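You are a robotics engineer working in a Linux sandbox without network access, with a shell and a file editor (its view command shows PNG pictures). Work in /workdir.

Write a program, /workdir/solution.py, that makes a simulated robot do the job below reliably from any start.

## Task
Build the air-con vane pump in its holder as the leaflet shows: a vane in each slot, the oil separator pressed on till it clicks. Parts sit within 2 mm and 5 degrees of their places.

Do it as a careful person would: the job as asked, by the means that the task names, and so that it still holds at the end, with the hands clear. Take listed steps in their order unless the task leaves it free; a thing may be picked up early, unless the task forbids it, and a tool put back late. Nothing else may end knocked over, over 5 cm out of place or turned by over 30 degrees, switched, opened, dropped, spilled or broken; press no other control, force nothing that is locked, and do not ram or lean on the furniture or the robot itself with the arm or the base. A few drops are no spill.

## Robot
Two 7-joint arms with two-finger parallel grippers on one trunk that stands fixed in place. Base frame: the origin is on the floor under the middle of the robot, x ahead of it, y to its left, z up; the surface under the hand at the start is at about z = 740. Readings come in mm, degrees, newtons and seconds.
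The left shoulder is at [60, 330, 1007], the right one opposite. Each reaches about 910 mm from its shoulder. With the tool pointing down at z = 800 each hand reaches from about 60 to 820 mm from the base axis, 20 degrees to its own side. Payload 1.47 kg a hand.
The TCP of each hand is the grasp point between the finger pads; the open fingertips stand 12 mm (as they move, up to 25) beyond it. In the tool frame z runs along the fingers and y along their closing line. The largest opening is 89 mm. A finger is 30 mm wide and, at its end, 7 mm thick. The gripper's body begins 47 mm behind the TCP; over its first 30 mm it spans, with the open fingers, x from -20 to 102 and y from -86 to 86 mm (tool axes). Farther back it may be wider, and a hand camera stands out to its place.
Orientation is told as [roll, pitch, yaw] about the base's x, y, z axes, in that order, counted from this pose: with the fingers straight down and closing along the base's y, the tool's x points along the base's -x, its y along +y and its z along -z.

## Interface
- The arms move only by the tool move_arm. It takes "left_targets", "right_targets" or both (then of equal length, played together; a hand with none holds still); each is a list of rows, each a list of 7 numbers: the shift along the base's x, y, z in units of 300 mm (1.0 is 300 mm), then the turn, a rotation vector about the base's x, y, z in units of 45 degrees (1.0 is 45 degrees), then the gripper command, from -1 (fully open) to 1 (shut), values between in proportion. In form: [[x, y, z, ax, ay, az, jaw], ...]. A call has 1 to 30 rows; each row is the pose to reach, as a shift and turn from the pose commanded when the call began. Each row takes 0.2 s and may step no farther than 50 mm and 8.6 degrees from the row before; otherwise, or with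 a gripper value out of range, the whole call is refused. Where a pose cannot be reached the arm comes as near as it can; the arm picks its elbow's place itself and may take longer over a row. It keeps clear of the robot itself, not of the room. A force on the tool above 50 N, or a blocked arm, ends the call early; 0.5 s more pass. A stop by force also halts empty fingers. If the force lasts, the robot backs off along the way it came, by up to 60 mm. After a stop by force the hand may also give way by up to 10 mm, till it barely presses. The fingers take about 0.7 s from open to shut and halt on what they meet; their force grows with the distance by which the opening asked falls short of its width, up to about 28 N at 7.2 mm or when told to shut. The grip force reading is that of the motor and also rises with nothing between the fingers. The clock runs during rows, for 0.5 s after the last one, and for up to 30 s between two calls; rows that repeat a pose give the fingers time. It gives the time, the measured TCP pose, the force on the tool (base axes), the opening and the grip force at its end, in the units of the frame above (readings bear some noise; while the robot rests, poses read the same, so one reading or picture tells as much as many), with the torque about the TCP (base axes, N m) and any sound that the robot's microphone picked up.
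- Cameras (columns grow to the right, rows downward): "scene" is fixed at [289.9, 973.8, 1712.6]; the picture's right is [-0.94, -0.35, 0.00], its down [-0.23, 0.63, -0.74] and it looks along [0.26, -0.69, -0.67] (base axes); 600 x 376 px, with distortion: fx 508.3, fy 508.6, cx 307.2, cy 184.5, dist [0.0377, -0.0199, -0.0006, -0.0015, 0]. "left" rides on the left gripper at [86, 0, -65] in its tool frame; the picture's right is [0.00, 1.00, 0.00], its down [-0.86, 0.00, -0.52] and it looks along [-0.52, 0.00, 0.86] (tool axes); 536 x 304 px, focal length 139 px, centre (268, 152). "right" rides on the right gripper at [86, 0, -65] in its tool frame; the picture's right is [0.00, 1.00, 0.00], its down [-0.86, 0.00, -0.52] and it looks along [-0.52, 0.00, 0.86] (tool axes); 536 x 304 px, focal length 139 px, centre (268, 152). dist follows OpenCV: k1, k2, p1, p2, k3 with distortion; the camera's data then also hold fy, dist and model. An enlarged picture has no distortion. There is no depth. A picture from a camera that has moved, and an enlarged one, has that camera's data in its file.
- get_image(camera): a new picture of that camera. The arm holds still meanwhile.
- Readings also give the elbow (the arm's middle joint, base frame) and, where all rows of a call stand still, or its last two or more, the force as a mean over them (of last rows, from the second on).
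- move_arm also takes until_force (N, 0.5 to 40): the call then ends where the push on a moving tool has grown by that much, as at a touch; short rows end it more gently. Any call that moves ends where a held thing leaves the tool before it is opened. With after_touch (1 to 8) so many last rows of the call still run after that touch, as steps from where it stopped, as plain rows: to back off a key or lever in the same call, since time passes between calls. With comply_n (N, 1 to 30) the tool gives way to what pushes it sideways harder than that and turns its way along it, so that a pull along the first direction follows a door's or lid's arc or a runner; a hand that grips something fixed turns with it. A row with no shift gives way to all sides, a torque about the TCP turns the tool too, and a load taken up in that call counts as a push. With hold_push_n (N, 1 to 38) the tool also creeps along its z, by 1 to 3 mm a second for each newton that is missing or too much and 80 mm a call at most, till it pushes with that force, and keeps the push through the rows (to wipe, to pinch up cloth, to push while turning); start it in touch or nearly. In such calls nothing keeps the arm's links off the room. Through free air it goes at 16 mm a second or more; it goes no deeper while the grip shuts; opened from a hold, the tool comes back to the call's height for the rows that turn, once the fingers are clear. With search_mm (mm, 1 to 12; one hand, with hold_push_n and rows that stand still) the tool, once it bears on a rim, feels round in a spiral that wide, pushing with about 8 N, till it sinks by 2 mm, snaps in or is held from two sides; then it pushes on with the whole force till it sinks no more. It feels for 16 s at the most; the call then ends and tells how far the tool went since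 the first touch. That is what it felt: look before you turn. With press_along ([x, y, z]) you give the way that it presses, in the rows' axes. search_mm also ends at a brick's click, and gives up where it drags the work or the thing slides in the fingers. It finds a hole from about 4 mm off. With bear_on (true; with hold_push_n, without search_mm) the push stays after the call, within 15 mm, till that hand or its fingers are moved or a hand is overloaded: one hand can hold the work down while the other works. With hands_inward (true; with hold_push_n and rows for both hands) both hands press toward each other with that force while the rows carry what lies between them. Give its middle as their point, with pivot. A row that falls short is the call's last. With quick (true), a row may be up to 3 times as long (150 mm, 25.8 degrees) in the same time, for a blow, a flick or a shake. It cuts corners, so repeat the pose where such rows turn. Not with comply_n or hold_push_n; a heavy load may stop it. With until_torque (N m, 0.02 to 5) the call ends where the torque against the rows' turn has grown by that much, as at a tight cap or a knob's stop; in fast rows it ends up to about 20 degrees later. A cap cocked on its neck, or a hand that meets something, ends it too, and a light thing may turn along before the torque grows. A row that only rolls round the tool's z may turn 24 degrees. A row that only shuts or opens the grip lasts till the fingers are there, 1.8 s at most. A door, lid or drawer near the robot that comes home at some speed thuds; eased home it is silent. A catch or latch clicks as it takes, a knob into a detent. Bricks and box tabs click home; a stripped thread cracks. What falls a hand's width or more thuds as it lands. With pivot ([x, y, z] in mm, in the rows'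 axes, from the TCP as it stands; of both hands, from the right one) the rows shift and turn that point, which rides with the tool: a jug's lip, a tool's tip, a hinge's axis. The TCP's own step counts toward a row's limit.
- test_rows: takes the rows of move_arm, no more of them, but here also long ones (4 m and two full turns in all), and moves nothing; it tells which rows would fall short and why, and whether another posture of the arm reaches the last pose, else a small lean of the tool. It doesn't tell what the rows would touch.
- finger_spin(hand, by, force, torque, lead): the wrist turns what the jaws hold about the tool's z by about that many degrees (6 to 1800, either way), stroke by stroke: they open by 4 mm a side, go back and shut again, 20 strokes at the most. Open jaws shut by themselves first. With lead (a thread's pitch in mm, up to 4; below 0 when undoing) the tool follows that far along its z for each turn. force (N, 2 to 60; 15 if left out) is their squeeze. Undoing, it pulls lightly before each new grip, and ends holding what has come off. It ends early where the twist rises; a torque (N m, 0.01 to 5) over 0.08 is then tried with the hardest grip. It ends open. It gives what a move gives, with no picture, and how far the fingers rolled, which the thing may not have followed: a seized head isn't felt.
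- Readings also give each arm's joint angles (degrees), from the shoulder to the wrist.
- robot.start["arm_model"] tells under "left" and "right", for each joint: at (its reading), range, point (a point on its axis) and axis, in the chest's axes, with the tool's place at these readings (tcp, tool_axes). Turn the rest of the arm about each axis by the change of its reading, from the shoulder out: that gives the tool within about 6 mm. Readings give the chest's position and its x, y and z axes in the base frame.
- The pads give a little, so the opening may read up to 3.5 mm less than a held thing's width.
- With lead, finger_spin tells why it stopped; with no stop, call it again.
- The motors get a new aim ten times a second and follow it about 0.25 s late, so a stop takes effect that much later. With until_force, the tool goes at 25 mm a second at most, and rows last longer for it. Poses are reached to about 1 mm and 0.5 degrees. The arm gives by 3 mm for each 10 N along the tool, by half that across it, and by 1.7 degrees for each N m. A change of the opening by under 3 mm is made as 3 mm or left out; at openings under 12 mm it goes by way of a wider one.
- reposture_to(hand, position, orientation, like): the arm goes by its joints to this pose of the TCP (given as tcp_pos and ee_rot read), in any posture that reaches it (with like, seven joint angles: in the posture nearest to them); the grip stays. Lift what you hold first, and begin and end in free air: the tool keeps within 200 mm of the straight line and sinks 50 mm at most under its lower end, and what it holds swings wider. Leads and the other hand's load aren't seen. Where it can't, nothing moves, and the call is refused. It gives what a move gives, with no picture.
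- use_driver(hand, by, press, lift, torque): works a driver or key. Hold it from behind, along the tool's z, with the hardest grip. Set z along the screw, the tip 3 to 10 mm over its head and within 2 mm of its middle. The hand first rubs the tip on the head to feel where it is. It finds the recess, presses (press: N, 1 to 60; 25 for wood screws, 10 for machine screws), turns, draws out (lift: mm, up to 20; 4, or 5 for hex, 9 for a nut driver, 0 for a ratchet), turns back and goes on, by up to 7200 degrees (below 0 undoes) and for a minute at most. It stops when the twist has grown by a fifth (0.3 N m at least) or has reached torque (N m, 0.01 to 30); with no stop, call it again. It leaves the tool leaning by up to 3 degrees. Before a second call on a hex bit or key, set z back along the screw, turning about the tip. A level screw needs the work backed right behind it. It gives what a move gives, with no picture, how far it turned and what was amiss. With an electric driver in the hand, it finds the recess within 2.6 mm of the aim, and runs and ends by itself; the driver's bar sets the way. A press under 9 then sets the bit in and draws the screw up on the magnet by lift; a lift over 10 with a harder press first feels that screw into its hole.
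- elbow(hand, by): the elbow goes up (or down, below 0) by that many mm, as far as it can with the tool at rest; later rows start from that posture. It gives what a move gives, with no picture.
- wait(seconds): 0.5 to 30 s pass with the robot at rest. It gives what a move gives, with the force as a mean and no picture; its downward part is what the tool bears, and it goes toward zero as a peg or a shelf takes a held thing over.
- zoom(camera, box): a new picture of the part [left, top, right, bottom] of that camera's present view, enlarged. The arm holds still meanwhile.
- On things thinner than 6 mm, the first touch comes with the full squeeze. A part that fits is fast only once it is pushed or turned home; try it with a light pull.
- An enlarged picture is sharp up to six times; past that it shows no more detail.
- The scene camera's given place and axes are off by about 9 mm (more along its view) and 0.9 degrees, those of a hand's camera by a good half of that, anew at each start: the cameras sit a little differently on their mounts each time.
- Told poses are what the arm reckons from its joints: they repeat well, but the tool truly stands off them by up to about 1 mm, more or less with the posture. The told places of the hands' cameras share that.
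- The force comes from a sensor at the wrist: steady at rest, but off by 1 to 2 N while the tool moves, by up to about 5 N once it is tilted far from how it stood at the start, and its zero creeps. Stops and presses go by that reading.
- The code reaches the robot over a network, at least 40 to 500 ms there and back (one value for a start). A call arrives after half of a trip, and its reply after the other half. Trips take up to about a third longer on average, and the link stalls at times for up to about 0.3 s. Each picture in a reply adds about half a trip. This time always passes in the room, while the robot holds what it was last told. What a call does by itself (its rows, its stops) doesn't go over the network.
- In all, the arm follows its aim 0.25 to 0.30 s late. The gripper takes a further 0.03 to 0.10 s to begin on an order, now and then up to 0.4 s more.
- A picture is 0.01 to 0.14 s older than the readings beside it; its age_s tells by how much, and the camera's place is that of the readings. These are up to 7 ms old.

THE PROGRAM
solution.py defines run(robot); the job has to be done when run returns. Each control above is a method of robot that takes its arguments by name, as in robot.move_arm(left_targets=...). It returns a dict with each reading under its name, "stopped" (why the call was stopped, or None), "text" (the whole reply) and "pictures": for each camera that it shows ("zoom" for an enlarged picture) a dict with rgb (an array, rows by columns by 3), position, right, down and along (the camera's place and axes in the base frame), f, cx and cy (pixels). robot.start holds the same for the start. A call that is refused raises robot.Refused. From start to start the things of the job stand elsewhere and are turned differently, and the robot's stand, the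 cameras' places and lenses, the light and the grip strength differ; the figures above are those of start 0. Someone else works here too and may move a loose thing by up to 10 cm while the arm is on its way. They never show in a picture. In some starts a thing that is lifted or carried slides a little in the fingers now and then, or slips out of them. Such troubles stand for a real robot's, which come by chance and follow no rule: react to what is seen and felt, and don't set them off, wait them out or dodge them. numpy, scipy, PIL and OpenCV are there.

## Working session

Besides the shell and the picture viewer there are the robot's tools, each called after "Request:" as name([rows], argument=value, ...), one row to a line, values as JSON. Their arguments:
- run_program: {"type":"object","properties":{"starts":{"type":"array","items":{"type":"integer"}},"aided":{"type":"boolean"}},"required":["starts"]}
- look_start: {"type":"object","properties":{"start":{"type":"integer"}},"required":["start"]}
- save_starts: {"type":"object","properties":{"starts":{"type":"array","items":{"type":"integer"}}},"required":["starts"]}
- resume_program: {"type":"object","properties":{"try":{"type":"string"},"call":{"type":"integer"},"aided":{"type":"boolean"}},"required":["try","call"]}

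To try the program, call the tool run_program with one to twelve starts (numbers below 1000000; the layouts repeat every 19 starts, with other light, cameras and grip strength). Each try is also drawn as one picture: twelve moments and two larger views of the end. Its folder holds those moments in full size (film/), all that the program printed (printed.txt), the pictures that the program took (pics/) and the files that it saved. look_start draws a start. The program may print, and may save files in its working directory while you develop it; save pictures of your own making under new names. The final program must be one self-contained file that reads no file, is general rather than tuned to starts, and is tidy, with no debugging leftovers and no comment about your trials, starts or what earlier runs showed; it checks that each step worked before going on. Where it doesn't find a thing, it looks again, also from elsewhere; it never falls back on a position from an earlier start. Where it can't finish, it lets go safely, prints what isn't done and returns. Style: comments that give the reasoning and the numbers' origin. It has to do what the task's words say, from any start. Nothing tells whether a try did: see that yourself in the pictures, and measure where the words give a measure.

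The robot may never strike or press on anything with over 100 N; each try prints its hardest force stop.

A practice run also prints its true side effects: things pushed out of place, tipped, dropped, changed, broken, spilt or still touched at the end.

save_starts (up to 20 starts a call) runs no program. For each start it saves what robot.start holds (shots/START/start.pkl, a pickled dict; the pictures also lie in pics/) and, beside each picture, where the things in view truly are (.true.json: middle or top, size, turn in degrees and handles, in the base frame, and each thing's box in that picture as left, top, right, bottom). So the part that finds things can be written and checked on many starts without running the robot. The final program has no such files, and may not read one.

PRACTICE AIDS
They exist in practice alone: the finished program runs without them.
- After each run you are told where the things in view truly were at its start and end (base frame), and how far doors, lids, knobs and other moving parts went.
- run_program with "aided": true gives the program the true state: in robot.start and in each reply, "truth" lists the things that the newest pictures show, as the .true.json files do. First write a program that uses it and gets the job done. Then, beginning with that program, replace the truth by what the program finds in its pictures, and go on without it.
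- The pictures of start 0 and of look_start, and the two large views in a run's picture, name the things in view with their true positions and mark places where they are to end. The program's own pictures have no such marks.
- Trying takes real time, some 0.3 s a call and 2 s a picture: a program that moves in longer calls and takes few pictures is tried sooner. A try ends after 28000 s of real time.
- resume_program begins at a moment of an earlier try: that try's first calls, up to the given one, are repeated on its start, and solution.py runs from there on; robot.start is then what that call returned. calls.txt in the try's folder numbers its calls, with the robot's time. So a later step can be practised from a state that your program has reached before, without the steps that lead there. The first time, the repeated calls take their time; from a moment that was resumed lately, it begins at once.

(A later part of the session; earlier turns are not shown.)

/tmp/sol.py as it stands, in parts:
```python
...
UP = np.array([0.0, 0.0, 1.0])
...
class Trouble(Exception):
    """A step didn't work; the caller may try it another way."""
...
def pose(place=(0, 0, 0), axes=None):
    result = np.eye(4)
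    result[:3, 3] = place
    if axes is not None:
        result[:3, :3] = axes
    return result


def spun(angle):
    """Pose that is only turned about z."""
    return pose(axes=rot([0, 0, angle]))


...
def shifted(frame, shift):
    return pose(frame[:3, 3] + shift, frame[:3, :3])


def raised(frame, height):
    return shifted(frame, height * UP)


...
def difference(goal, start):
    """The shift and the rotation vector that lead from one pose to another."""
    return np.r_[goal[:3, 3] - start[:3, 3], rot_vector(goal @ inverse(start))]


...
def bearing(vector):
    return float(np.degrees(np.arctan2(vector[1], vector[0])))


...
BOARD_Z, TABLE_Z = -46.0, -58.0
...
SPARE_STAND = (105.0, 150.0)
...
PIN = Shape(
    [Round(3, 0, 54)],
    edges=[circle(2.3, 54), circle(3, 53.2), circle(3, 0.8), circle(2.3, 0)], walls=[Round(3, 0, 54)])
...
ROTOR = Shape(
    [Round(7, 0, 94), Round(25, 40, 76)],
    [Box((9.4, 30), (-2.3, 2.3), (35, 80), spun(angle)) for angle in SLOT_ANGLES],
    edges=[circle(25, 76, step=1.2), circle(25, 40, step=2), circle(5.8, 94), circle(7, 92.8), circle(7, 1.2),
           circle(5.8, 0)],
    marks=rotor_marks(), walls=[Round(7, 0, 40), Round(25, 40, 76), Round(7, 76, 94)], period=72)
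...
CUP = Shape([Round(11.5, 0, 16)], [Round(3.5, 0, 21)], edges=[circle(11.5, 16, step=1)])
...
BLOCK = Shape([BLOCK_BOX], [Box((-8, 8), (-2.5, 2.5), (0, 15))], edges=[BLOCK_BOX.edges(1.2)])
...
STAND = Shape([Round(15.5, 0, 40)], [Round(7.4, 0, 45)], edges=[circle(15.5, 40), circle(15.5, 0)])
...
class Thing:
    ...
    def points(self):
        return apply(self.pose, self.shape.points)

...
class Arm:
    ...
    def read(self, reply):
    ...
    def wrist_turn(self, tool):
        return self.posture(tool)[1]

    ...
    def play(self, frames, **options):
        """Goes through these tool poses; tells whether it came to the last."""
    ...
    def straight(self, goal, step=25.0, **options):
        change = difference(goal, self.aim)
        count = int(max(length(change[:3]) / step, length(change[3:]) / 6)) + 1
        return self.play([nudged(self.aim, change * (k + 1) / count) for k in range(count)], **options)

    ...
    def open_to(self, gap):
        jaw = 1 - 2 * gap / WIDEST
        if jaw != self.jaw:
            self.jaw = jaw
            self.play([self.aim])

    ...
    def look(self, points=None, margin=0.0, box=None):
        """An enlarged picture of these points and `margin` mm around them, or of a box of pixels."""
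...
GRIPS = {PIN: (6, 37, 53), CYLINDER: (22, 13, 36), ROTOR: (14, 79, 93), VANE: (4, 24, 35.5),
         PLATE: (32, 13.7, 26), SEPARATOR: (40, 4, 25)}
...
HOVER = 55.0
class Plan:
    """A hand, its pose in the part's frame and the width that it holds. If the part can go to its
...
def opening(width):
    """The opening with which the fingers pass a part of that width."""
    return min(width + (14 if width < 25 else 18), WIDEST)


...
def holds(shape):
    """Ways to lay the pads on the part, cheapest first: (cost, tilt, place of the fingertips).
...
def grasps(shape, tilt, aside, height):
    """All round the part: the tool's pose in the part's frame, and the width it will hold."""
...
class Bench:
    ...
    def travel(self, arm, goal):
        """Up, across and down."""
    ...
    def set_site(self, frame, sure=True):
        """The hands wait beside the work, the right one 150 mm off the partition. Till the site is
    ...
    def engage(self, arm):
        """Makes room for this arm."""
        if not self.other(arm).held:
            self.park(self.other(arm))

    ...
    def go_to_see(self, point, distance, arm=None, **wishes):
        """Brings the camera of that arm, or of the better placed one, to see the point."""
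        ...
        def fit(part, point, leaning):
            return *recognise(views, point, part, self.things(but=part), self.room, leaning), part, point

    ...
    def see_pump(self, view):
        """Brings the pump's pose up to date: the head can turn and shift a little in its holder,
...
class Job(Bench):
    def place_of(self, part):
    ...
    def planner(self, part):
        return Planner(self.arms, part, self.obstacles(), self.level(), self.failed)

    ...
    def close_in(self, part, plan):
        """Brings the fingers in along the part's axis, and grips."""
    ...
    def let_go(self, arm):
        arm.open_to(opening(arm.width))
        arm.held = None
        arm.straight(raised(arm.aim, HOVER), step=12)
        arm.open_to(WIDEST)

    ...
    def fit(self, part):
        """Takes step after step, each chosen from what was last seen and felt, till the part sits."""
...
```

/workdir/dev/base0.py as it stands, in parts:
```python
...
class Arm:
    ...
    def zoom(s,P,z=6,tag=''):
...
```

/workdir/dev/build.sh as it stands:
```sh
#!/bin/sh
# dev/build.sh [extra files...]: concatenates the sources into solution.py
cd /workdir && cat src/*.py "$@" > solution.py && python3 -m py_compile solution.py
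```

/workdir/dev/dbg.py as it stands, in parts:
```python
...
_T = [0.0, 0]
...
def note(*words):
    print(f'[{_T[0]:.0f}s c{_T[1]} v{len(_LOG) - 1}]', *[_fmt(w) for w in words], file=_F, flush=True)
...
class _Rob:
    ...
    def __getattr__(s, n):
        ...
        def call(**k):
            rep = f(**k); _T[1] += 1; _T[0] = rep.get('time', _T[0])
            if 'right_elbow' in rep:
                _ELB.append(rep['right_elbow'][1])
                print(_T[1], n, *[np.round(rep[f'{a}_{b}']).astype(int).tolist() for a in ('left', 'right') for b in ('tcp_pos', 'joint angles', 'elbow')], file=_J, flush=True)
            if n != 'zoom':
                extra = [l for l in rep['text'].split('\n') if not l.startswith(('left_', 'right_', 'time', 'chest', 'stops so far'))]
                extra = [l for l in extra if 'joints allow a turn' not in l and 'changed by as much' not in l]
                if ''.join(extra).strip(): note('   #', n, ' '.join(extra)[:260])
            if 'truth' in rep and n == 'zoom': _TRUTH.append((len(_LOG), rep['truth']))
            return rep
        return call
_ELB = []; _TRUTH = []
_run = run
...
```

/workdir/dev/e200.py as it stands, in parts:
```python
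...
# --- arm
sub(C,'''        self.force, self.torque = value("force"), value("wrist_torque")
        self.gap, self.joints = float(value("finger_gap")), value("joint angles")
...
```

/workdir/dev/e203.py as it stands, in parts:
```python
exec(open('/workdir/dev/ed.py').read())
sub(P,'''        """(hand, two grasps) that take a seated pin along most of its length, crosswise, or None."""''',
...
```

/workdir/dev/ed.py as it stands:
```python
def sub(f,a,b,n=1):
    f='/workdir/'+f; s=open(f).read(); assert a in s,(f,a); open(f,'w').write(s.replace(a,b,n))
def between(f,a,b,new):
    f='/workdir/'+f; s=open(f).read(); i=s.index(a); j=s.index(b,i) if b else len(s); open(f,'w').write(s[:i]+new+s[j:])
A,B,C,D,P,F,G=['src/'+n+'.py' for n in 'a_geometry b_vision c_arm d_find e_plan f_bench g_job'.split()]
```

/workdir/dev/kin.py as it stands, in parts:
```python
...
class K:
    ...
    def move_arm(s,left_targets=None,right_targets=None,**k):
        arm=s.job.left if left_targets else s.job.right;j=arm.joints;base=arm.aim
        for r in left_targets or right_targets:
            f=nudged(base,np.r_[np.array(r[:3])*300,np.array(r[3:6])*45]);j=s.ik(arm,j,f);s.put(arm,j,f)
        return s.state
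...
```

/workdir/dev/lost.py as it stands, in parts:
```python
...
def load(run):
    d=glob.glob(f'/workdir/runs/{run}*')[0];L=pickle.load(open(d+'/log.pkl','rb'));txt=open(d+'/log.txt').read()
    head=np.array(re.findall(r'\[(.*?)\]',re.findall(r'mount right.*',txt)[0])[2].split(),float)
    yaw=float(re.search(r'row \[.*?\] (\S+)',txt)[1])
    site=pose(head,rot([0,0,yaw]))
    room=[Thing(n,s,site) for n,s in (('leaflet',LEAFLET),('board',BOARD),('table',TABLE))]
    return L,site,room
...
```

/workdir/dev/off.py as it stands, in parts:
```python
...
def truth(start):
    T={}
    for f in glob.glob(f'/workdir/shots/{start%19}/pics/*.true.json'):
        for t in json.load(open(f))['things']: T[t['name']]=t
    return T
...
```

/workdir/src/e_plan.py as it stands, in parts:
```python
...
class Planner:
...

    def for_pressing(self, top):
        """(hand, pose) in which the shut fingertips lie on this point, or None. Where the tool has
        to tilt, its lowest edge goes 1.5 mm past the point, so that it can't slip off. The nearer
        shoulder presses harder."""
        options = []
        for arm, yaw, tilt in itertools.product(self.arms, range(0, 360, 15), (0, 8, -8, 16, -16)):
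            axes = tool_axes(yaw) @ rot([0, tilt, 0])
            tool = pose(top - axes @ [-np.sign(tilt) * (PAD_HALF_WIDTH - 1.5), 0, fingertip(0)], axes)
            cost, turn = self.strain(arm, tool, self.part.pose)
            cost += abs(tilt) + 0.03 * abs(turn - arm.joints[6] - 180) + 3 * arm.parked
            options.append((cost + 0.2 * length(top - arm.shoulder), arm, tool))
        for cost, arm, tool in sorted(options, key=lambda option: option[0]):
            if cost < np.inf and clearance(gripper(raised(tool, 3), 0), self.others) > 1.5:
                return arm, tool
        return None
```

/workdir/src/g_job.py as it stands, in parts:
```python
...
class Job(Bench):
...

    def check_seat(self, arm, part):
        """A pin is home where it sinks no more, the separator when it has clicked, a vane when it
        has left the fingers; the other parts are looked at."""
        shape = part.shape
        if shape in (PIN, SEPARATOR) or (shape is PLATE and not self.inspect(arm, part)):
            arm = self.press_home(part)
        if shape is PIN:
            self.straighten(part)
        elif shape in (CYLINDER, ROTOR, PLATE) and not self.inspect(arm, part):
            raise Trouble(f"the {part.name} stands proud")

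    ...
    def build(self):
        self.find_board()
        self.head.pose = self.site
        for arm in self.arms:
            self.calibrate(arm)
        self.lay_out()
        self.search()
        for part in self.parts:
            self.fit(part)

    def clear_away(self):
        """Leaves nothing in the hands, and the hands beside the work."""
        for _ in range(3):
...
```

```bash
cd /workdir; rm -rf src_v10; cp -r src src_v10; cat > dev/e1.py <<'E'
exec(open('/workdir/dev/ed.py').read())
sub(P,'''    def for_pressing(self, top):''','''    def for_turning(self, angle):
        """(hand, grasp, signed angle) to turn the seated rotor by its stub, either way, or None."""
        options = []
        for (grasp, _), arm, sign in itertools.product(list(grasps(ROTOR, *holds(ROTOR)[0][1:])), self.arms, (1, -1)):
            tools = [raised(self.part.pose @ spun(sign * part) @ grasp, HOVER) for part in np.linspace(0, angle, 7)]
            turns = [arm.wrist_turn(tool) for tool in tools]
            # The last joint mustn't have to cross the gap in its range.
            if np.ptp(turns) < 180:
                cost = max(map(arm.strain, tools)) + 10 * arm.parked + 0.03 * abs(turns[0] - arm.joints[6] - 180)
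                options.append((cost, arm, grasp, sign * angle))
        cost, *best = min(options, key=lambda option: option[0], default=[np.inf])
        return best if cost < np.inf else None

    def for_pressing(self, top):''')
sub(G,'''    def check_seat(self, arm, part):''','''    def turn_rotor(self):
        """A vane can end up to 5 mm out of its slot, where the bore is wide. A turn by two slots
        takes each one past a narrow side, which slides it back, and the rotor then stands as before."""
        rotor = self.rotor
        found = self.planner(rotor).for_turning(2 * ROTOR.period)
        if found is None:
            raise Trouble("no hand can turn the rotor")
        arm, grasp, angle = found
        self.engage(arm)
        self.travel(arm, raised(rotor.pose @ grasp, HOVER))
        self.see_pump(arm.look(self.head.points(), 14))
        arm.open_to(opening(GRIPS[ROTOR][0]))
        self.close_in(rotor, Plan(arm, grasp, GRIPS[ROTOR][0]))
        arm.held, start = None, rotor.pose
        for part in np.linspace(0, angle, 13)[1:]:
            arm.straight(start @ spun(part) @ grasp)
            note("turned", part, arm.force, difference(arm.tool, start @ spun(part) @ grasp))
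        rotor.pose = start
        self.let_go(arm)
        self.see_pump(arm.look(self.head.points(), 14))

    def check_seat(self, arm, part):''')
sub(G,'''        for part in self.parts:
            self.fit(part)
''','''        for part in self.parts:
            self.fit(part)
            if part is self.vanes[-1]:
                self.turn_rotor()
''')
E
python3 dev/e1.py
cat > dev/out.py <<'E'


# ======== harness: leaves the vanes far out, saves the state before the turn (never in the final program) ========
_seat = Job.seat_vane
def _oseat(self, arm):
    ok = _seat(self, arm)
    if ok:
        out = self.place_of(arm.held)[:3, 0]
        before = arm.force
        for _ in range(5):
            arm.straight(shifted(arm.aim, 1.2 * out))
            if (arm.force @ out - (before @ out - 2.0)) < -1.3 - 2.0 and _ > 0: break
        note("OUT", _, arm.force @ out)
    return ok
Job.seat_vane = _oseat
_turn = Job.turn_rotor
def _oturn(self):
    arm = self.go_to_see(self.head.pose[:3, 3] + 36 * UP, 150)
    arm.look(self.head.points(), 14)
    st = dict(call=_T[1], site=self.site, head=self.head.pose, parts=[p.pose for p in self.parts], fitted=len(self.fitted),
              holders=[h.pose for h in self.holders.values()], model=self.robot.start['arm_model'], chest=self.robot.start['chest position'],
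              arms=[dict(mount=a.mount, cast=a.cast, aim=a.aim, jaw=a.jaw, parked=a.parked, tool=a.tool) for a in self.arms])
    _pk.dump(st, open('state.pkl', 'wb'))
    note("STATE", _T[1])
    _turn(self)
    raise Trouble("harness end")
Job.turn_rotor = _oturn
E
python3 - <<'E'
s=open('/workdir/dev/dbg.py').read()
if 'wrist_torque' not in s:
    s=s.replace("            if n != 'zoom':\n","            if 'left_wrist_torque' in rep: _TQ.update(left=np.array(rep['left_wrist_torque']), right=np.array(rep['right_wrist_torque']))\n            if n != 'zoom':\n").replace("_ELB = [];","_TQ = {}; _ELB = [];")
    open('/workdir/dev/dbg.py','w').write(s)
exec(open('/workdir/dev/ed.py').read())
sub(G,'note("turned", part, arm.force,','note("turned", part, arm.force, 1000 * _TQ[arm.side],')
E
dev/build.sh dev/dbg.py dev/out.py
```

```text
(no output)
```

Request:
run_program(starts=[178,179,172], aided=true)

```text
start 178: the program ran to its end; ended at 858 s after 528 calls; force stops 0; side effects: none; picture: runs/038_start178/film.png
truly, at the start (base frame, mm): dowel pin middle [527.0, 55.0, 779.0], turned -90.0 degrees; dowel pin middle [582.0, 55.0, 779.0], turned -90.0 degrees; oval-bore cylinder middle [547.0, 187.0, 770.0], turned -144.0 degrees; slotted rotor middle [613.0, -179.0, 799.0], turned 48.0 degrees; sliding vane middle [547.0, -160.0, 770.0], turned -90.0 degrees; sliding vane middle [547.0, -198.0, 770.0], turned -90.0 degrees; sliding vane middle [547.0, -236.0, 770.0], turned -90.0 degrees; sliding vane middle [547.0, -274.0, 770.0], turned -90.0 degrees; sliding vane middle [547.0, -312.0, 770.0], turned -90.0 degrees; compressor rear plate middle [588.0, -397.0, 753.0], turned -133.0 degrees; oil separator middle [715.0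, -216.0, 770.0], turned -88.0 degrees; compressor front head middle [597.0, -60.0, 776.0], turned -90.0 degrees; red work board middle [627.0, -60.0, 766.0], turned -90.0 degrees
truly, at the end (base frame, mm): dowel pin middle [559.0, -60.0, 816.0], turned -119.0 degrees; dowel pin middle [635.0, -59.0, 816.0], turned -134.0 degrees; oval-bore cylinder middle [597.0, -60.0, 816.0], turned -89.0 degrees; slotted rotor middle [597.0, -60.0, 805.0], turned -161.0 degrees; sliding vane middle [581.0, -66.0, 816.0], turned 18.0 degrees; sliding vane middle [598.0, -78.0, 816.0], turned 90.0 degrees; sliding vane middle [615.0, -65.0, 816.0], turned -18.0 degrees; sliding vane middle [608.0, -45.0, 816.0], turned 54.0 degrees; sliding vane middle [586.0, -45.0, 816.0], turned 126.0 degrees; compressor rear plate middle [588.0, -397.0, 753.0], turned -133.0 degrees; oil separator middle [715.0, -216.0, 770.0], turned -88.0 degrees; yellow patch lead middle [555.0, 690.0, 742.0]; yellow banana plug middle [688.0, 664.0, 746.0], turned 90.0 degrees; yellow banana plug middle [688.0, 716.0, 746.0], turned 90.0 degrees
Stopped: harness end.
Not fitted: rear plate, oil separator.

start 179: the program ran to its end; ended at 802 s after 541 calls; force stops 0; side effects: none; picture: runs/038_start179/film.png
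truly, at the start (base frame, mm): dowel pin middle [577.0, 55.0, 779.0], turned -90.0 degrees; dowel pin middle [632.0, 55.0, 779.0], turned -90.0 degrees; oval-bore cylinder middle [636.0, 175.0, 770.0], turned 45.0 degrees; slotted rotor middle [538.0, -10.0, 799.0], turned -175.0 degrees; sliding vane middle [597.0, -160.0, 770.0], turned -90.0 degrees; sliding vane middle [597.0, -198.0, 770.0], turned -90.0 degrees; sliding vane middle [597.0, -236.0, 770.0], turned -90.0 degrees; sliding vane middle [597.0, -274.0, 770.0], turned -90.0 degrees; sliding vane middle [597.0, -312.0, 770.0], turned -90.0 degrees; compressor rear plate middle [722.0, -185.0, 765.0], turned -90.0 degrees; oil separator middle [699.0, -311.0, 770.0], turned -61.0 degrees; compressor front head middle [647.0, -60.0, 776.0], turned -90.0 degrees; red work board middle [677.0, -60.0, 766.0], turned -90.0 degrees
truly, at the end (base frame, mm): dowel pin middle [609.0, -61.0, 816.0], turned -120.0 degrees; dowel pin middle [685.0, -60.0, 816.0], turned -119.0 degrees; oval-bore cylinder middle [647.0, -60.0, 816.0], turned 91.0 degrees; slotted rotor middle [647.0, -60.0, 805.0], turned -18.0 degrees; sliding vane middle [630.0, -66.0, 816.0], turned 16.0 degrees; sliding vane middle [647.0, -79.0, 816.0], turned 88.0 degrees; sliding vane middle [664.0, -66.0, 816.0], turned -20.0 degrees; sliding vane middle [658.0, -46.0, 816.0], turned 52.0 degrees; sliding vane middle [636.0, -45.0, 816.0], turned 124.0 degrees; compressor rear plate middle [722.0, -185.0, 765.0], turned -90.0 degrees; oil separator middle [699.0, -311.0, 770.0], turned -61.0 degrees; yellow patch lead middle [605.0, 690.0, 742.0]; yellow banana plug middle [738.0, 664.0, 746.0], turned 90.0 degrees; yellow banana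 plug middle [738.0, 716.0, 746.0], turned 90.0 degrees
Stopped: harness end.
Not fitted: rear plate, oil separator.

start 172: the program ran to its end; ended at 964 s after 567 calls; force stops 0; side effects: none; picture: runs/038_start172/film.png
truly, at the start (base frame, mm): oval-bore cylinder middle [735.0, 358.0, 770.0], turned 78.0 degrees; slotted rotor middle [844.0, 243.0, 799.0], turned 30.0 degrees; sliding vane middle [647.0, -10.0, 770.0], turned -90.0 degrees; sliding vane middle [647.0, -48.0, 770.0], turned -90.0 degrees; sliding vane middle [647.0, -86.0, 770.0], turned -90.0 degrees; sliding vane middle [647.0, -124.0, 770.0], turned -90.0 degrees; sliding vane middle [647.0, -162.0, 770.0], turned -90.0 degrees; compressor rear plate middle [819.0, -8.0, 765.0], turned -149.0 degrees; oil separator middle [614.0, -252.0, 758.0], turned 45.0 degrees
truly, at the end (base frame, mm): dowel pin middle [659.0, 91.0, 816.0], turned -106.0 degrees; dowel pin middle [735.0, 90.0, 816.0], turned -66.0 degrees; oval-bore cylinder middle [697.0, 91.0, 816.0], turned 90.0 degrees; slotted rotor middle [697.0, 90.0, 805.0], turned 123.0 degrees; sliding vane middle [686.0, 107.0, 816.0], turned 121.0 degrees; sliding vane middle [679.0, 86.0, 816.0], turned 14.0 degrees; sliding vane middle [696.0, 72.0, 816.0], turned 86.0 degrees; sliding vane middle [714.0, 84.0, 816.0], turned -22.0 degrees; sliding vane middle [708.0, 105.0, 816.0], turned 50.0 degrees; compressor rear plate middle [819.0, -8.0, 765.0], turned -149.0 degrees; oil separator middle [614.0, -252.0, 758.0], turned 45.0 degrees
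Stopped: harness end.
Not fitted: rear plate, oil separator.
```

```bash
cd /workdir; cat > dev/t147.py <<'E'
import pickle,sys,numpy as np
for r in sys.argv[1:]:
    T=pickle.load(open(f'/workdir/runs/{r}/truth.pkl','rb'))
    print('==',r)
    for k,tr in T[-4:]:
        d={}
        for t in tr: d.setdefault(t['name'],[]).append(t)
        g=lambda n:[t for nn in d if n in nn for t in d[nn]]
        ro=g('rotor')
        if not ro: continue
        key='middle' if 'middle' in ro[0] else list(ro[0])[1]
        c=np.array(ro[0][key]); 
        v=[(round(float(np.degrees(np.arctan2(*(np.array(t[key])-c)[1::-1])))),round(float(np.hypot(*(np.array(t[key])-c)[:2])),1)) for t in g('vane') if t[key][2]>800]
        tn=[k2 for k2 in ro[0] if 'turn' in k2][0]
        print(k,c,ro[0][tn],[ (t[tn]) for t in g('cylinder')],v)
E
python3 dev/t147.py 038_start178 038_start179 038_start172; for r in 178 179 172; do grep -E "OUT" runs/038_start$r/log.txt | cut -c1-60;  sed -n '/STATE/,$p' runs/038_start$r/log.txt | cut -c1-170 | grep -v Traceback; done
```

```text
== 038_start178
[524s c314 v54] OUT 4 -1.06
[584s c353 v58] OUT 4 -1.98
[640s c390 v62] OUT 2 -4.42
[745s c454 v69] OUT 4 0.12
[807s c491 v73] OUT 2 -3.64
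[817s c499 v74] STATE 499
[821s c502 v75] pump [ 0.13 -0.24  0.1   0.    0.   -0.57] 0.55
[831s c510 v75] gripped rotor 14.00 14 [-0.1 -0.7 -0.6]
[832s c511 v75] turned 12.00 [ 0.1 -0.5 -0.4] [ 70. -30.   0.] [ 0.01  0.38  1.03 -0.2  -0.4  -0.53]
[834s c512 v75] turned 24.00 [-0.5 -0.7 -0.1] [100. -60. -20.] [ 0.01  0.28  1.03 -0.04 -0.39 -0.13]
[835s c513 v75] turned 36.00 [-0.3 -0.1 -0.4] [ 80. -80.  20.] [-0.09  0.58  1.03 -0.21 -0.18 -0.53]
[836s c514 v75] turned 48.00 [-0.2 -0.2 -0.6] [ 60. -60. -10.] [-0.09  0.38  1.03 -0.19 -0.21 -0.33]
[838s c515 v75] turned 60.00 [ 0.  -0.2 -0.2] [ 50. -10.   0.] [-0.09  0.38  1.03 -0.16 -0.24 -0.53]
[839s c516 v75] turned 72.00 [-0.2 -0.6 -0.5] [ 80. -40.   0.] [-0.19  0.58  1.03  0.01 -0.2  -0.23]
[840s c517 v75] turned 84.00 [-0.3 -0.7 -0.1] [100. -60. -10.] [-0.19  0.68  1.03  0.04 -0.19 -0.43]
[842s c518 v75] turned 96.00 [-1.3  0.3 -0.3] [ 90. -40.   0.] [-0.29  0.58  1.03 -0.04 -0.17 -0.13]
[843s c519 v75] turned 108.00 [-0.9 -0.1 -0.3] [ 90. -20.   0.] [-0.49  0.28  1.03  0.08 -0.15 -0.53]
[844s c520 v75] turned 120.00 [-0.3 -0.4 -0.1] [ 90. -20. -10.] [-0.49  0.28  1.03  0.09 -0.12 -0.23]
[846s c521 v75] turned 132.00 [-0.2  0.1 -0.3] [ 30. -20. -10.] [-0.59  0.18  1.03  0.1  -0.09 -0.43]
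[847s c522 v75] turned 144.00 [-0.2 -0.1 -0.2] [ 50. -40.  10.] [-0.69  0.38  0.73  0.1  -0.06 -0.53]
[852s c527 v76] pump [ 0.1   0.09 -0.06  0.    0.    0.14] 0.49
[858s c528 v76] end; cpu 115.76 elbow min y -457.90
[532s c338 v58] OUT 4 -2.96
[577s c375 v61] OUT 4 -0.24
[640s c426 v67] OUT 3 -3.66
[701s c466 v71] OUT 4 0.10
[757s c504 v75] OUT 3 -4.68
[767s c512 v76] STATE 512
[770s c515 v77] pump [ 0.37 -0.18  0.    0.    0.    0.23] 0.66
[779s c523 v77] gripped rotor 14.10 14 [-0.7 -1.2 -0.5]
[780s c524 v77] turned 12.00 [ 0.3 -0.5 -0.4] [10. 40.  0.] [ 0.57 -0.17  1.12 -0.05 -0.25  0.11]
[781s c525 v77] turned 24.00 [ 0.   0.3 -0.5] [-60.   0. -30.] [ 0.57 -0.17  1.12 -0.03 -0.27  0.11]
[782s c526 v77] turned 36.00 [ 0.4  0.4 -0.6] [-40.  40. -40.] [ 0.47 -0.27  1.12  0.02 -0.38  0.21]
[783s c527 v77] turned 48.00 [-0.1 -0.1 -0.3] [  0.  10. -30.] [ 0.37 -0.17  1.12  0.15 -0.12  0.11]
[784s c528 v77] turned 60.00 [ 0.2 -0.3 -0.2] [  0. -10.  30.] [ 0.47 -0.07  1.12  0.06 -0.17  0.01]
[786s c529 v77] turned 72.00 [ 0.3  0.2 -0.5] [-20.  10.   0.] [ 0.57 -0.07  1.12  0.06 -0.17  0.01]
[787s c530 v77] turned 84.00 [-0.3  0.3 -0.4] [-70.  20. -40.] [ 0.57 -0.27  1.12  0.06 -0.17  0.01]
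[788s c531 v77] turned 96.00 [-0.7  0.3 -0.2] [-60. -40.  10.] [ 0.57 -0.27  1.12  0.11  0.03  0.21]
[789s c532 v77] turned 108.00 [-0.2  0.3 -0.4] [-60.  20. -20.] [ 0.37 -0.37  1.12 -0.04 -0.06  0.01]
[790s c533 v77] turned 120.00 [-0.5 -0.3 -0.5] [  0. -70.   0.] [ 0.47 -0.47  1.12  0.03  0.03  0.31]
[791s c534 v77] turned 132.00 [-0.4 -0.1 -0.3] [ 20. -20. -40.] [ 0.57 -0.47  1.02  0.02 -0.07  0.01]
[792s c535 v77] turned 144.00 [ 0.2  0.  -0.4] [ 20.  40. -20.] [ 0.67 -0.37  1.02  0.12  0.11  0.01]
[797s c540 v78] pump [ 0.46 -0.28 -0.05  0.    0.    0.08] 0.67
[802s c541 v78] end; cpu 142.61 elbow min y -460.90
[629s c357 v62] OUT 2 -3.13
[719s c413 v69] OUT 4 -1.60
[784s c453 v73] OUT 4 -2.61
[842s c489 v76] OUT 3 -2.55
[898s c526 v79] OUT 4 -0.92
[918s c536 v80] STATE 536
[921s c539 v81] pump [-0.04  0.01  0.03  0.    0.    0.84] 0.56
[934s c547 v81] gripped rotor 13.90 14 [0.4 0.6 0.3]
[936s c548 v81] turned 12.00 [ 0.1 -0.2  0.6] [ 50.  30. -10.] [ 0.11  0.13  0.19 -0.34 -0.08 -0.22]
[937s c549 v81] turned 24.00 [0.2 0.  0.2] [  0.  10. -10.] [ 0.21  0.13  0.19 -0.34 -0.13 -0.22]
[938s c550 v81] turned 36.00 [-0.5  0.   0.5] [ 50. -20.   0.] [ 0.21  0.03  0.19 -0.32 -0.17 -0.12]
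[940s c551 v81] turned 48.00 [1.6 0.7 0.7] [ 0. 10. 10.] [ 0.01  0.23 -0.01 -0.29 -0.21  0.08]
[941s c552 v81] turned 60.00 [0.5 0.7 0.6] [ 40.  10. -30.] [-0.09  0.13 -0.01 -0.22 -0.33 -0.02]
[942s c553 v81] turned 72.00 [-0.4 -0.2  0.7] [90.  0.  0.] [-0.09  0.03 -0.01 -0.16 -0.35  0.18]
[943s c554 v81] turned 84.00 [ 0.5 -0.4  0.6] [50.  0. 10.] [ 0.11  0.23 -0.01 -0.1  -0.35 -0.02]
[945s c555 v81] turned 96.00 [-0.2  0.4  0.7] [ 70.  30. -40.] [-0.09 -0.17 -0.01 -0.04 -0.34 -0.12]
[946s c556 v81] turned 108.00 [ 0.  -0.4  0.6] [60. 30.  0.] [ 0.01 -0.07 -0.01  0.01 -0.32  0.18]
[947s c557 v81] turned 120.00 [ 0.  -0.1  0.5] [50. 30.  0.] [-0.09  0.03 -0.01  0.07 -0.18 -0.02]
[949s c558 v81] turned 132.00 [-0.2 -0.4  0.6] [70.  0.  0.] [-0.09  0.13 -0.01 -0.01 -0.15  0.18]
[950s c559 v81] turned 144.00 [ 0.3 -0.2  0.6] [ 40.  10. -20.] [ 0.01 -0.07 -0.01  0.01 -0.13 -0.12]
[956s c564 v82] pump [ 0.43  0.46  0.04  0.    0.   -0.44] 0.48
[964s c567 v82] end; cpu 138.66 elbow min y -382.00Traceback (most recent call last):
  File "/workdir/dev/t147.py", line 14, in <module>
    tn=[k2 for k2 in ro[0] if 'turn' in k2][0]
       ~~~~~~~~~~~~~~~~~~~~~~~~~~~~~~~~~~~~^^^
IndexError: list index out of range
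```

```bash
cd /workdir; python3 - <<'E'
import pickle
T=pickle.load(open('runs/038_start178/truth.pkl','rb'))
print(T[-1][1][:2])
E
sed -i "s/if 'turn' in k2\]/if 'turn' in k2 or 'yaw' in k2 or 'deg' in k2]/" dev/t147.py; python3 dev/t147.py 038_start178 038_start179 038_start172
```

```text
[{'name': 'dowel pin', 'centre': [559.0, -60.0, 816.0], 'size': [6.0, 6.0, 54.0], 'yaw': -119.0, 'tilt': 0, 'foot_top_z': [789.0, 843.0]}, {'name': 'dowel pin', 'centre': [635.0, -59.0, 816.0], 'size': [6.0, 6.0, 54.0], 'yaw': -134.0, 'tilt': 0, 'foot_top_z': [789.0, 843.0]}]
== 038_start178
73 [597. -60. 805.] 55.0 [-89.0] [(55, 20.8), (127, 20.0), (-163, 16.8), (-87, 22.0), (-16, 18.7), (1, 296.0)]
74 [597. -60. 805.] 56.0 [-89.0] [(55, 20.8), (127, 20.0), (-159, 17.1), (-87, 22.0), (-16, 17.7), (1, 296.0)]
75 [597. -60. 805.] 56.0 [-89.0] [(55, 20.8), (127, 20.0), (-159, 17.1), (-87, 22.0), (-16, 17.7), (1, 296.0)]
76 [597. -60. 805.] -161.0 [-89.0] [(-159, 17.1), (-87, 18.0), (-16, 18.7), (54, 18.6), (126, 18.6), (1, 296.0)]
== 038_start179
75 [647. -60. 805.] -162.0 [91.0] [(53, 20.0), (127, 20.0), (-163, 16.8), (-90, 23.0), (-18, 19.0), (0, 295.0)]
76 [647. -60. 805.] -162.0 [91.0] [(53, 20.0), (127, 20.0), (-163, 16.8), (-90, 23.0), (-16, 17.7), (0, 295.0)]
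77 [647. -60. 805.] -162.0 [91.0] [(53, 20.0), (127, 20.0), (-163, 16.8), (-90, 23.0), (-16, 17.7), (0, 295.0)]
78 [647. -60. 805.] -18.0 [91.0] [(-161, 18.0), (-90, 19.0), (-19, 18.0), (52, 17.8), (126, 18.6), (0, 295.0)]
== 038_start172
79 [697.  90. 805.] -20.0 [90.0] [(-19, 18.0), (54, 18.6), (124, 21.6), (-167, 17.5), (-93, 18.0), (3, 296.4)]
80 [697.  90. 805.] -20.0 [90.0] [(-19, 18.0), (54, 18.6), (124, 21.6), (-167, 17.5), (-93, 19.0), (3, 296.4)]
81 [697.  90. 805.] -20.0 [90.0] [(-19, 18.0), (54, 18.6), (124, 21.6), (-167, 17.5), (-93, 19.0), (3, 296.4)]
82 [697.  90. 805.] 123.0 [90.0] [(123, 20.2), (-167, 18.4), (-93, 18.0), (-19, 18.0), (54, 18.6), (3, 296.4)]
```

```bash
cd /workdir; cat > dev/mkres.py <<'E'
import sys,base64
run,body=sys.argv[1],sys.argv[2]
b=base64.b64encode(open(f'/workdir/runs/{run}/state.pkl','rb').read()).decode()
open('/workdir/dev/_res.py','w').write(f'''

import base64 as _b64
_ST = _pk.loads(_b64.b64decode("{b}"))
def _restore(robot):
    robot.start.setdefault('arm_model', _ST['model']); robot.start.setdefault('chest position', _ST['chest'])
    j = Job(robot)
    j.set_site(_ST['site']); j.head.pose = _ST['head']
    for p, f in zip(j.parts, _ST['parts']): p.pose = f
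    j.fitted = j.parts[:_ST['fitted']]
    for p, f in zip([*j.pins, *j.vanes], _ST['holders']): j.holders[p] = Thing('holder', CUP if p.shape is PIN else BLOCK, f)
    j.fixtures = [*j.holders.values(), Thing("stand", STAND, j.site @ pose([*SPARE_STAND, BOARD_Z]))]
    for a, d in zip(j.arms, _ST['arms']):
        a.mount, a.cast, a.aim, a.jaw, a.parked = d['mount'], d['cast'], d['aim'], d['jaw'], d['parked']
    return j
def _radii():
    tr = _TRUTH[-1][1]
    c = np.array([t for t in tr if 'rotor' in t['name']][0]['centre'])
    v = [np.array(t['centre']) - c for t in tr if t['name'] == 'sliding vane']
    return sorted((round(bearing(x)), round(float(np.hypot(*x[:2])), 1)) for x in v), [t['yaw'] for t in tr if 'cylinder' in t['name']]
'''+open(body).read())
E
cat > dev/body1.py <<'E'
def _run(robot):
    j = _restore(robot)
    rotor = j.rotor
    for n in range(16):
        step = (6, 3, 20, 0)[n % 4]
        arm, grasp, angle = j.planner(rotor).for_turning(144)
        j.engage(arm); j.travel(arm, raised(rotor.pose @ grasp, HOVER))
        j.see_pump(arm.look(j.head.points(), 14))
        arm.open_to(28); j.close_in(rotor, Plan(arm, grasp, 14))
        arm.held, start = None, rotor.pose
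        if step:
            arm.play([start @ spun(a) @ grasp for a in np.linspace(0, angle, int(144 / min(step, 8.3)) + 2)[1:]])
        else:
            for a in np.linspace(0, angle, 13)[1:]: arm.straight(start @ spun(a) @ grasp)
        rotor.pose = start
        j.let_go(arm)
        j.see_pump(arm.look(j.head.points(), 14))
        print(step, angle, *_radii())
E
python3 dev/mkres.py 038_start172 dev/body1.py; dev/build.sh dev/dbg.py dev/_res.py; sed -n '535,538p' runs/038_start172/calls.txt | cut -c1-150; head -3 runs/038_start172/calls.txt | cut -c1-150
```

```text
535 917.6 s wait
536 917.8 s zoom
537 920.1 s move_arm
538 921.3 s wait
1 1.9 s reposture_to
2 3.3 s reposture_to
3 4.7 s reposture_to
```

Request:
resume_program(try="038_start172", call=536, aided=true)

```text
start 172: the program ran to its end; ended at 1409 s after 317 calls; force stops 0; side effects: none; picture: runs/039_start172/film.png
truly, at the start (base frame, mm): oval-bore cylinder middle [735.0, 358.0, 770.0], turned 78.0 degrees; slotted rotor middle [844.0, 243.0, 799.0], turned 30.0 degrees; sliding vane middle [647.0, -10.0, 770.0], turned -90.0 degrees; sliding vane middle [647.0, -48.0, 770.0], turned -90.0 degrees; sliding vane middle [647.0, -86.0, 770.0], turned -90.0 degrees; sliding vane middle [647.0, -124.0, 770.0], turned -90.0 degrees; sliding vane middle [647.0, -162.0, 770.0], turned -90.0 degrees; compressor rear plate middle [819.0, -8.0, 765.0], turned -149.0 degrees; oil separator middle [614.0, -252.0, 758.0], turned 45.0 degrees
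truly, at the end (base frame, mm): dowel pin middle [659.0, 91.0, 816.0], turned -107.0 degrees; dowel pin middle [735.0, 89.0, 816.0], turned -67.0 degrees; oval-bore cylinder middle [697.0, 90.0, 816.0], turned 89.0 degrees; slotted rotor middle [697.0, 90.0, 805.0], turned -26.0 degrees; sliding vane middle [713.0, 82.0, 816.0], turned -25.0 degrees; sliding vane middle [711.0, 104.0, 816.0], turned -132.0 degrees; sliding vane middle [689.0, 106.0, 816.0], turned -61.0 degrees; sliding vane middle [680.0, 87.0, 816.0], turned -169.0 degrees; sliding vane middle [695.0, 71.0, 816.0], turned -97.0 degrees; compressor rear plate middle [819.0, -8.0, 765.0], turned -149.0 degrees; oil separator middle [614.0, -252.0, 758.0], turned 45.0 degrees; compressor front head middle [697.0, 90.0, 776.0], turned -91.0 degrees; red work board middle [727.0, 90.0, 766.0], turned -90.0 degrees; vane pump leaflet middle [993.0, 105.0, 873.0], turned -90.0 degrees
6 144 [(-167, 18.4), (-96, 19.1), (-21, 17.1), (52, 17.8), (123, 20.2)] [90.0]
3 -144 [(-167, 17.5), (-96, 18.1), (-21, 17.1), (51, 19.2), (124, 18.0)] [89.0]
20 144 [(-171, 18.2), (-99, 20.2), (-27, 17.9), (47, 17.7), (117, 20.1)] [89.0]
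0 -144 [(-167, 17.5), (-96, 18.1), (-25, 18.8), (45, 19.8), (118, 17.0)] [89.0]
6 144 [(-170, 17.3), (-96, 19.1), (-25, 18.8), (45, 18.4), (118, 19.2)] [89.0]
3 -144 [(-170, 17.3), (-96, 19.1), (-25, 18.8), (45, 19.8), (117, 17.9)] [89.0]
20 144 [(-171, 18.2), (-99, 20.2), (-27, 17.9), (45, 17.0), (118, 19.2)] [89.0]
0 -144 [(-171, 18.2), (-99, 18.2), (-25, 16.6), (47, 17.7), (118, 19.2)] [89.0]
6 144 [(-171, 18.2), (-99, 19.2), (-27, 17.9), (47, 17.7), (118, 19.2)] [89.0]
3 -144 [(-171, 18.2), (-99, 18.2), (-27, 17.9), (47, 19.1), (119, 18.4)] [89.0]
20 144 [(-171, 18.2), (-99, 19.2), (-27, 17.9), (45, 18.4), (119, 20.6)] [89.0]
0 -144 [(-167, 18.4), (-99, 19.2), (-27, 17.9), (43, 19.1), (118, 17.0)] [89.0]
6 144 [(-170, 17.3), (-99, 19.2), (-25, 18.8), (45, 18.4), (118, 19.2)] [89.0]
3 -144 [(-170, 17.3), (-96, 18.1), (-27, 17.9), (45, 19.8), (117, 17.9)] [89.0]
20 144 [(-170, 17.3), (-99, 20.2), (-28, 19.2), (43, 17.7), (117, 20.1)] [89.0]
0 -144 [(-170, 17.3), (-96, 19.1), (-27, 17.9), (45, 19.8), (117, 17.9)] [89.0]
```

```bash
cd /workdir; ls runs/037_start172 runs/037_start172/film | head -40; ls runs/*/truth.pkl | wc -l; du -a runs/*/truth.pkl | sort -n | tail -30
```

```text
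runs/037_start172:
calls.txt
film
film.png
joints.txt
log.pkl
log.txt
pics
printed.txt
solution.py
truth.pkl

runs/037_start172/film:
00_0s.png
01_43s.png
02_84s.png
03_132s.png
04_234s.png
05_326s.png
06_449s.png
07_623s.png
08_925s.png
09_1087s.png
10_1270s.png
11_1438s.png
172
4	runs/035_start159/truth.pkl
4	runs/035_start160/truth.pkl
4	runs/035_start161/truth.pkl
4	runs/035_start162/truth.pkl
4	runs/035_start163/truth.pkl
4	runs/035_start164/truth.pkl
4	runs/035_start165/truth.pkl
4	runs/035_start166/truth.pkl
4	runs/035_start167/truth.pkl
4	runs/035_start168/truth.pkl
4	runs/035_start169/truth.pkl
4	runs/036_start158/truth.pkl
4	runs/036_start159/truth.pkl
4	runs/036_start165/truth.pkl
4	runs/036_start167/truth.pkl
4	runs/037_start165/truth.pkl
4	runs/037_start167/truth.pkl
4	runs/037_start170/truth.pkl
4	runs/037_start171/truth.pkl
4	runs/037_start172/truth.pkl
4	runs/037_start173/truth.pkl
4	runs/037_start174/truth.pkl
4	runs/037_start175/truth.pkl
4	runs/037_start176/truth.pkl
4	runs/037_start177/truth.pkl
64	runs/039_start172/truth.pkl
144	runs/011_start0/truth.pkl
152	runs/038_start172/truth.pkl
172	runs/038_start178/truth.pkl
176	runs/038_start179/truth.pkl
```

```bash
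cd /workdir; sed -n '497,506p' runs/037_start172/calls.txt; cat > solution.py <<'E'
import numpy as np
def run(robot):
    side='left'
    def show(tag):
        r=robot.zoom(camera=side,box=[180,100,356,200])
        tr=r['truth']
        ro=[t for t in tr if 'rotor' in t['name']]
        print(tag,[(t['centre'],t['yaw'],t['tilt']) for t in ro+[t for t in tr if t['name']=='sliding vane' and t['centre'][2]>800]])
    def mv(rows):
        r=robot.move_arm(**{side+'_targets':rows}); print(r[side+'_tcp_pos'],r[side+'_force'],r[side+'_finger_gap'])
    show('held')
    mv([[0,0,0,0,0,0,1-2*18/88.8]])
    show('open')
    mv([[0,0,0,0,0,0,1]])
    show('shut')
E
```

```text
497 1057.0 s move_arm
498 1058.0 s move_arm
499 1060.0 s move_arm
500 1061.1 s move_arm
501 1062.1 s move_arm
502 1063.3 s move_arm
503 1064.5 s move_arm
504 1065.8 s move_arm
505 1067.6 s move_arm
506 1069.2 s move_arm
```

Request:
resume_program(try="037_start172", call=501, aided=true)

```text
start 172: the program ran to its end; ended at 1066 s after 5 calls; force stops 0; side effects: none; picture: runs/040_start172/film.png
truly, at the start (base frame, mm): oval-bore cylinder middle [735.0, 358.0, 770.0], turned 78.0 degrees; slotted rotor middle [844.0, 243.0, 799.0], turned 30.0 degrees; sliding vane middle [647.0, -10.0, 770.0], turned -90.0 degrees; sliding vane middle [647.0, -48.0, 770.0], turned -90.0 degrees; sliding vane middle [647.0, -86.0, 770.0], turned -90.0 degrees; sliding vane middle [647.0, -124.0, 770.0], turned -90.0 degrees; sliding vane middle [647.0, -162.0, 770.0], turned -90.0 degrees; compressor rear plate middle [819.0, -8.0, 765.0], turned -149.0 degrees; oil separator middle [614.0, -252.0, 758.0], turned 45.0 degrees
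truly, at the end (base frame, mm): dowel pin middle [659.0, 90.0, 816.0], turned -105.0 degrees; oval-bore cylinder middle [697.0, 91.0, 816.0], turned 90.0 degrees; slotted rotor middle [697.0, 90.0, 805.0], turned -17.0 degrees; sliding vane middle [714.0, 85.0, 816.0], turned -18.0 degrees; sliding vane middle [708.0, 106.0, 816.0], turned 54.0 degrees; sliding vane middle [686.0, 104.0, 816.0], turned -53.0 degrees; sliding vane middle [647.0, -124.0, 770.0], turned -90.0 degrees; sliding vane middle [647.0, -162.0, 770.0], turned -90.0 degrees; compressor rear plate middle [819.0, -8.0, 765.0], turned -149.0 degrees; oil separator middle [614.0, -252.0, 758.0], turned 45.0 degrees; compressor front head middle [697.0, 90.0, 776.0], turned -90.0 degrees; red work board middle [727.0, 90.0, 766.0], turned -90.0 degrees; vane pump leaflet middle [993.0, 105.0, 873.0], turned -90.0 degrees
held [([697.0, 90.0, 805.0], -17.0, 0), ([714.0, 85.0, 816.0], -18.0, 0), ([708.0, 106.0, 816.0], 54.0, 180), ([686.0, 104.0, 832.0], -53.0, 1)]
[680.4, 111.1, 865.1] [-0.3, -0.7, 0.6] 18.0
open [([697.0, 90.0, 805.0], -17.0, 0), ([714.0, 85.0, 816.0], -18.0, 0), ([708.0, 106.0, 816.0], 54.0, 180), ([686.0, 104.0, 816.0], -53.0, 0)]
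[680.5, 111.1, 864.9] [-0.2, -0.6, 0.7] 0.0
shut [([697.0, 90.0, 805.0], -17.0, 0), ([714.0, 85.0, 816.0], -18.0, 0), ([708.0, 106.0, 816.0], 54.0, 180), ([686.0, 104.0, 816.0], -53.0, 0)]
```

Request:
resume_program(try="037_start172", call=432, aided=true)

```text
start 172: the program ran to its end; ended at 882 s after 5 calls; force stops 0; side effects: none; picture: runs/041_start172/film.png
truly, at the start (base frame, mm): oval-bore cylinder middle [735.0, 358.0, 770.0], turned 78.0 degrees; slotted rotor middle [844.0, 243.0, 799.0], turned 30.0 degrees; sliding vane middle [647.0, -10.0, 770.0], turned -90.0 degrees; sliding vane middle [647.0, -48.0, 770.0], turned -90.0 degrees; sliding vane middle [647.0, -86.0, 770.0], turned -90.0 degrees; sliding vane middle [647.0, -124.0, 770.0], turned -90.0 degrees; sliding vane middle [647.0, -162.0, 770.0], turned -90.0 degrees; compressor rear plate middle [819.0, -8.0, 765.0], turned -149.0 degrees; oil separator middle [614.0, -252.0, 758.0], turned 45.0 degrees
truly, at the end (base frame, mm): dowel pin middle [659.0, 90.0, 816.0], turned -105.0 degrees; dowel pin middle [735.0, 91.0, 816.0], turned -90.0 degrees; oval-bore cylinder middle [697.0, 91.0, 816.0], turned 90.0 degrees; slotted rotor middle [697.0, 90.0, 805.0], turned -18.0 degrees; sliding vane middle [714.0, 85.0, 816.0], turned -18.0 degrees; sliding vane middle [707.0, 105.0, 816.0], turned 54.0 degrees; sliding vane middle [647.0, -86.0, 770.0], turned -90.0 degrees; sliding vane middle [647.0, -124.0, 770.0], turned -90.0 degrees; sliding vane middle [647.0, -162.0, 770.0], turned -90.0 degrees; compressor rear plate middle [819.0, -8.0, 765.0], turned -149.0 degrees; oil separator middle [614.0, -252.0, 758.0], turned 45.0 degrees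; compressor front head middle [697.0, 90.0, 776.0], turned -90.0 degrees; red work board middle [727.0, 90.0, 766.0], turned -90.0 degrees; vane pump leaflet middle [993.0, 105.0, 873.0], turned -90.0 degrees
held [([697.0, 90.0, 805.0], -18.0, 0), ([714.0, 85.0, 816.0], -18.0, 0), ([706.0, 104.0, 833.0], 54.0, 180)]
[709.9, 109.5, 864.6] [-0.2, -0.4, 0.4] 18.0
open [([697.0, 90.0, 805.0], -18.0, 0), ([714.0, 85.0, 816.0], -18.0, 0), ([707.0, 105.0, 816.0], 54.0, 180)]
[709.9, 109.5, 864.5] [-0.4, -0.6, 0.6] 0.0
shut [([697.0, 90.0, 805.0], -18.0, 0), ([714.0, 85.0, 816.0], -18.0, 0), ([707.0, 105.0, 816.0], 54.0, 180)]
```

Request:
resume_program(try="035_start162", call=346, aided=true)

```text
start 162: the program ran to its end; ended at 667 s after 5 calls; force stops 0; side effects: none; picture: runs/042_start162/film.png
truly, at the start (base frame, mm): dowel pin middle [577.0, 155.0, 779.0], turned -90.0 degrees; dowel pin middle [632.0, 155.0, 779.0], turned -90.0 degrees; oval-bore cylinder middle [563.0, 290.0, 770.0], turned 121.0 degrees; slotted rotor middle [667.0, -112.0, 799.0], turned -18.0 degrees; sliding vane middle [597.0, -60.0, 770.0], turned -90.0 degrees; sliding vane middle [597.0, -98.0, 770.0], turned -90.0 degrees; sliding vane middle [597.0, -136.0, 770.0], turned -90.0 degrees; sliding vane middle [597.0, -174.0, 770.0], turned -90.0 degrees; sliding vane middle [597.0, -212.0, 770.0], turned -90.0 degrees; compressor rear plate middle [773.0, -129.0, 765.0], turned 76.0 degrees; oil separator middle [742.0, -228.0, 770.0], turned -132.0 degrees; compressor front head middle [647.0, 40.0, 776.0], turned -90.0 degrees; red work board middle [677.0, 40.0, 766.0], turned -90.0 degrees
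truly, at the end (base frame, mm): dowel pin middle [609.0, 41.0, 816.0], turned -106.0 degrees; dowel pin middle [685.0, 40.0, 816.0], turned -64.0 degrees; oval-bore cylinder middle [647.0, 41.0, 816.0], turned 89.0 degrees; slotted rotor middle [647.0, 40.0, 805.0], turned -20.0 degrees; sliding vane middle [657.0, 54.0, 816.0], turned -128.0 degrees; sliding vane middle [597.0, -98.0, 770.0], turned -90.0 degrees; sliding vane middle [597.0, -136.0, 770.0], turned -90.0 degrees; sliding vane middle [597.0, -174.0, 770.0], turned -90.0 degrees; sliding vane middle [597.0, -212.0, 770.0], turned -90.0 degrees; compressor rear plate middle [773.0, -129.0, 765.0], turned 76.0 degrees; oil separator middle [742.0, -228.0, 770.0], turned -132.0 degrees; compressor front head middle [647.0, 41.0, 776.0], turned -91.0 degrees; red work board middle [677.0, 40.0, 766.0], turned -90.0 degrees; vane pump leaflet middle [942.0, 40.0, 873.0], turned -90.0 degrees
held [([647.0, 40.0, 805.0], -20.0, 0), ([657.0, 54.0, 833.0], -128.0, 1)]
[662.0, 59.2, 863.8] [0.6, 0.4, -0.4] 17.9
open [([647.0, 40.0, 805.0], -20.0, 0), ([657.0, 54.0, 816.0], -128.0, 0)]
[662.1, 59.3, 863.8] [0.6, 0.3, -0.5] 0.0
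shut [([647.0, 40.0, 805.0], -20.0, 0), ([657.0, 54.0, 816.0], -128.0, 0)]
```

Request:
resume_program(try="036_start165", call=434, aided=true)

```text
start 165: the program ran to its end; ended at 672 s after 5 calls; force stops 0; side effects: none; picture: runs/043_start165/film.png
truly, at the start (base frame, mm): dowel pin middle [527.0, 205.0, 779.0], turned -90.0 degrees; dowel pin middle [582.0, 205.0, 779.0], turned -90.0 degrees; oval-bore cylinder middle [460.0, 308.0, 767.0], turned 160.0 degrees; slotted rotor middle [687.0, 137.0, 799.0], turned 74.0 degrees; sliding vane middle [547.0, -10.0, 770.0], turned -90.0 degrees; sliding vane middle [547.0, -48.0, 770.0], turned -90.0 degrees; sliding vane middle [547.0, -86.0, 770.0], turned -90.0 degrees; sliding vane middle [547.0, -124.0, 770.0], turned -90.0 degrees; sliding vane middle [547.0, -162.0, 770.0], turned -90.0 degrees; compressor rear plate middle [633.0, -141.0, 765.0], turned -97.0 degrees; oil separator middle [400.0, -103.0, 758.0], turned -58.0 degrees; compressor front head middle [597.0, 90.0, 776.0], turned -90.0 degrees; red work board middle [627.0, 90.0, 766.0], turned -90.0 degrees
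truly, at the end (base frame, mm): dowel pin middle [558.0, 91.0, 816.0], turned -106.0 degrees; dowel pin middle [634.0, 89.0, 816.0], turned -106.0 degrees; oval-bore cylinder middle [596.0, 90.0, 816.0], turned 89.0 degrees; slotted rotor middle [597.0, 90.0, 805.0], turned 50.0 degrees; sliding vane middle [613.0, 83.0, 816.0], turned -22.0 degrees; sliding vane middle [608.0, 103.0, 816.0], turned -130.0 degrees; sliding vane middle [588.0, 104.0, 816.0], turned -58.0 degrees; sliding vane middle [579.0, 86.0, 816.0], turned 15.0 degrees; sliding vane middle [547.0, -162.0, 770.0], turned -90.0 degrees; compressor rear plate middle [633.0, -141.0, 765.0], turned -97.0 degrees; oil separator middle [400.0, -103.0, 758.0], turned -58.0 degrees; compressor front head middle [596.0, 90.0, 776.0], turned -91.0 degrees; red work board middle [627.0, 90.0, 766.0], turned -90.0 degrees; vane pump leaflet middle [897.0, 68.0, 873.0], turned -91.0 degrees
held [([597.0, 90.0, 805.0], 50.0, 0), ([613.0, 83.0, 816.0], -22.0, 0), ([607.0, 103.0, 816.0], -130.0, 0), ([587.0, 104.0, 816.0], -58.0, 0), ([580.0, 86.0, 840.0], 14.0, 1)]
[574.0, 86.2, 870.6] [0.2, 0.2, -0.2] 18.0
open [([597.0, 90.0, 805.0], 50.0, 0), ([613.0, 83.0, 816.0], -22.0, 0), ([608.0, 103.0, 816.0], -130.0, 0), ([588.0, 104.0, 816.0], -58.0, 0), ([579.0, 86.0, 816.0], 15.0, 0)]
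[573.9, 86.1, 870.6] [0.3, 0.3, -0.2] 0.0
shut [([597.0, 90.0, 805.0], 50.0, 0), ([613.0, 83.0, 816.0], -22.0, 0), ([608.0, 103.0, 816.0], -130.0, 0), ([588.0, 104.0, 816.0], -58.0, 0), ([579.0, 86.0, 816.0], 15.0, 0)]
```

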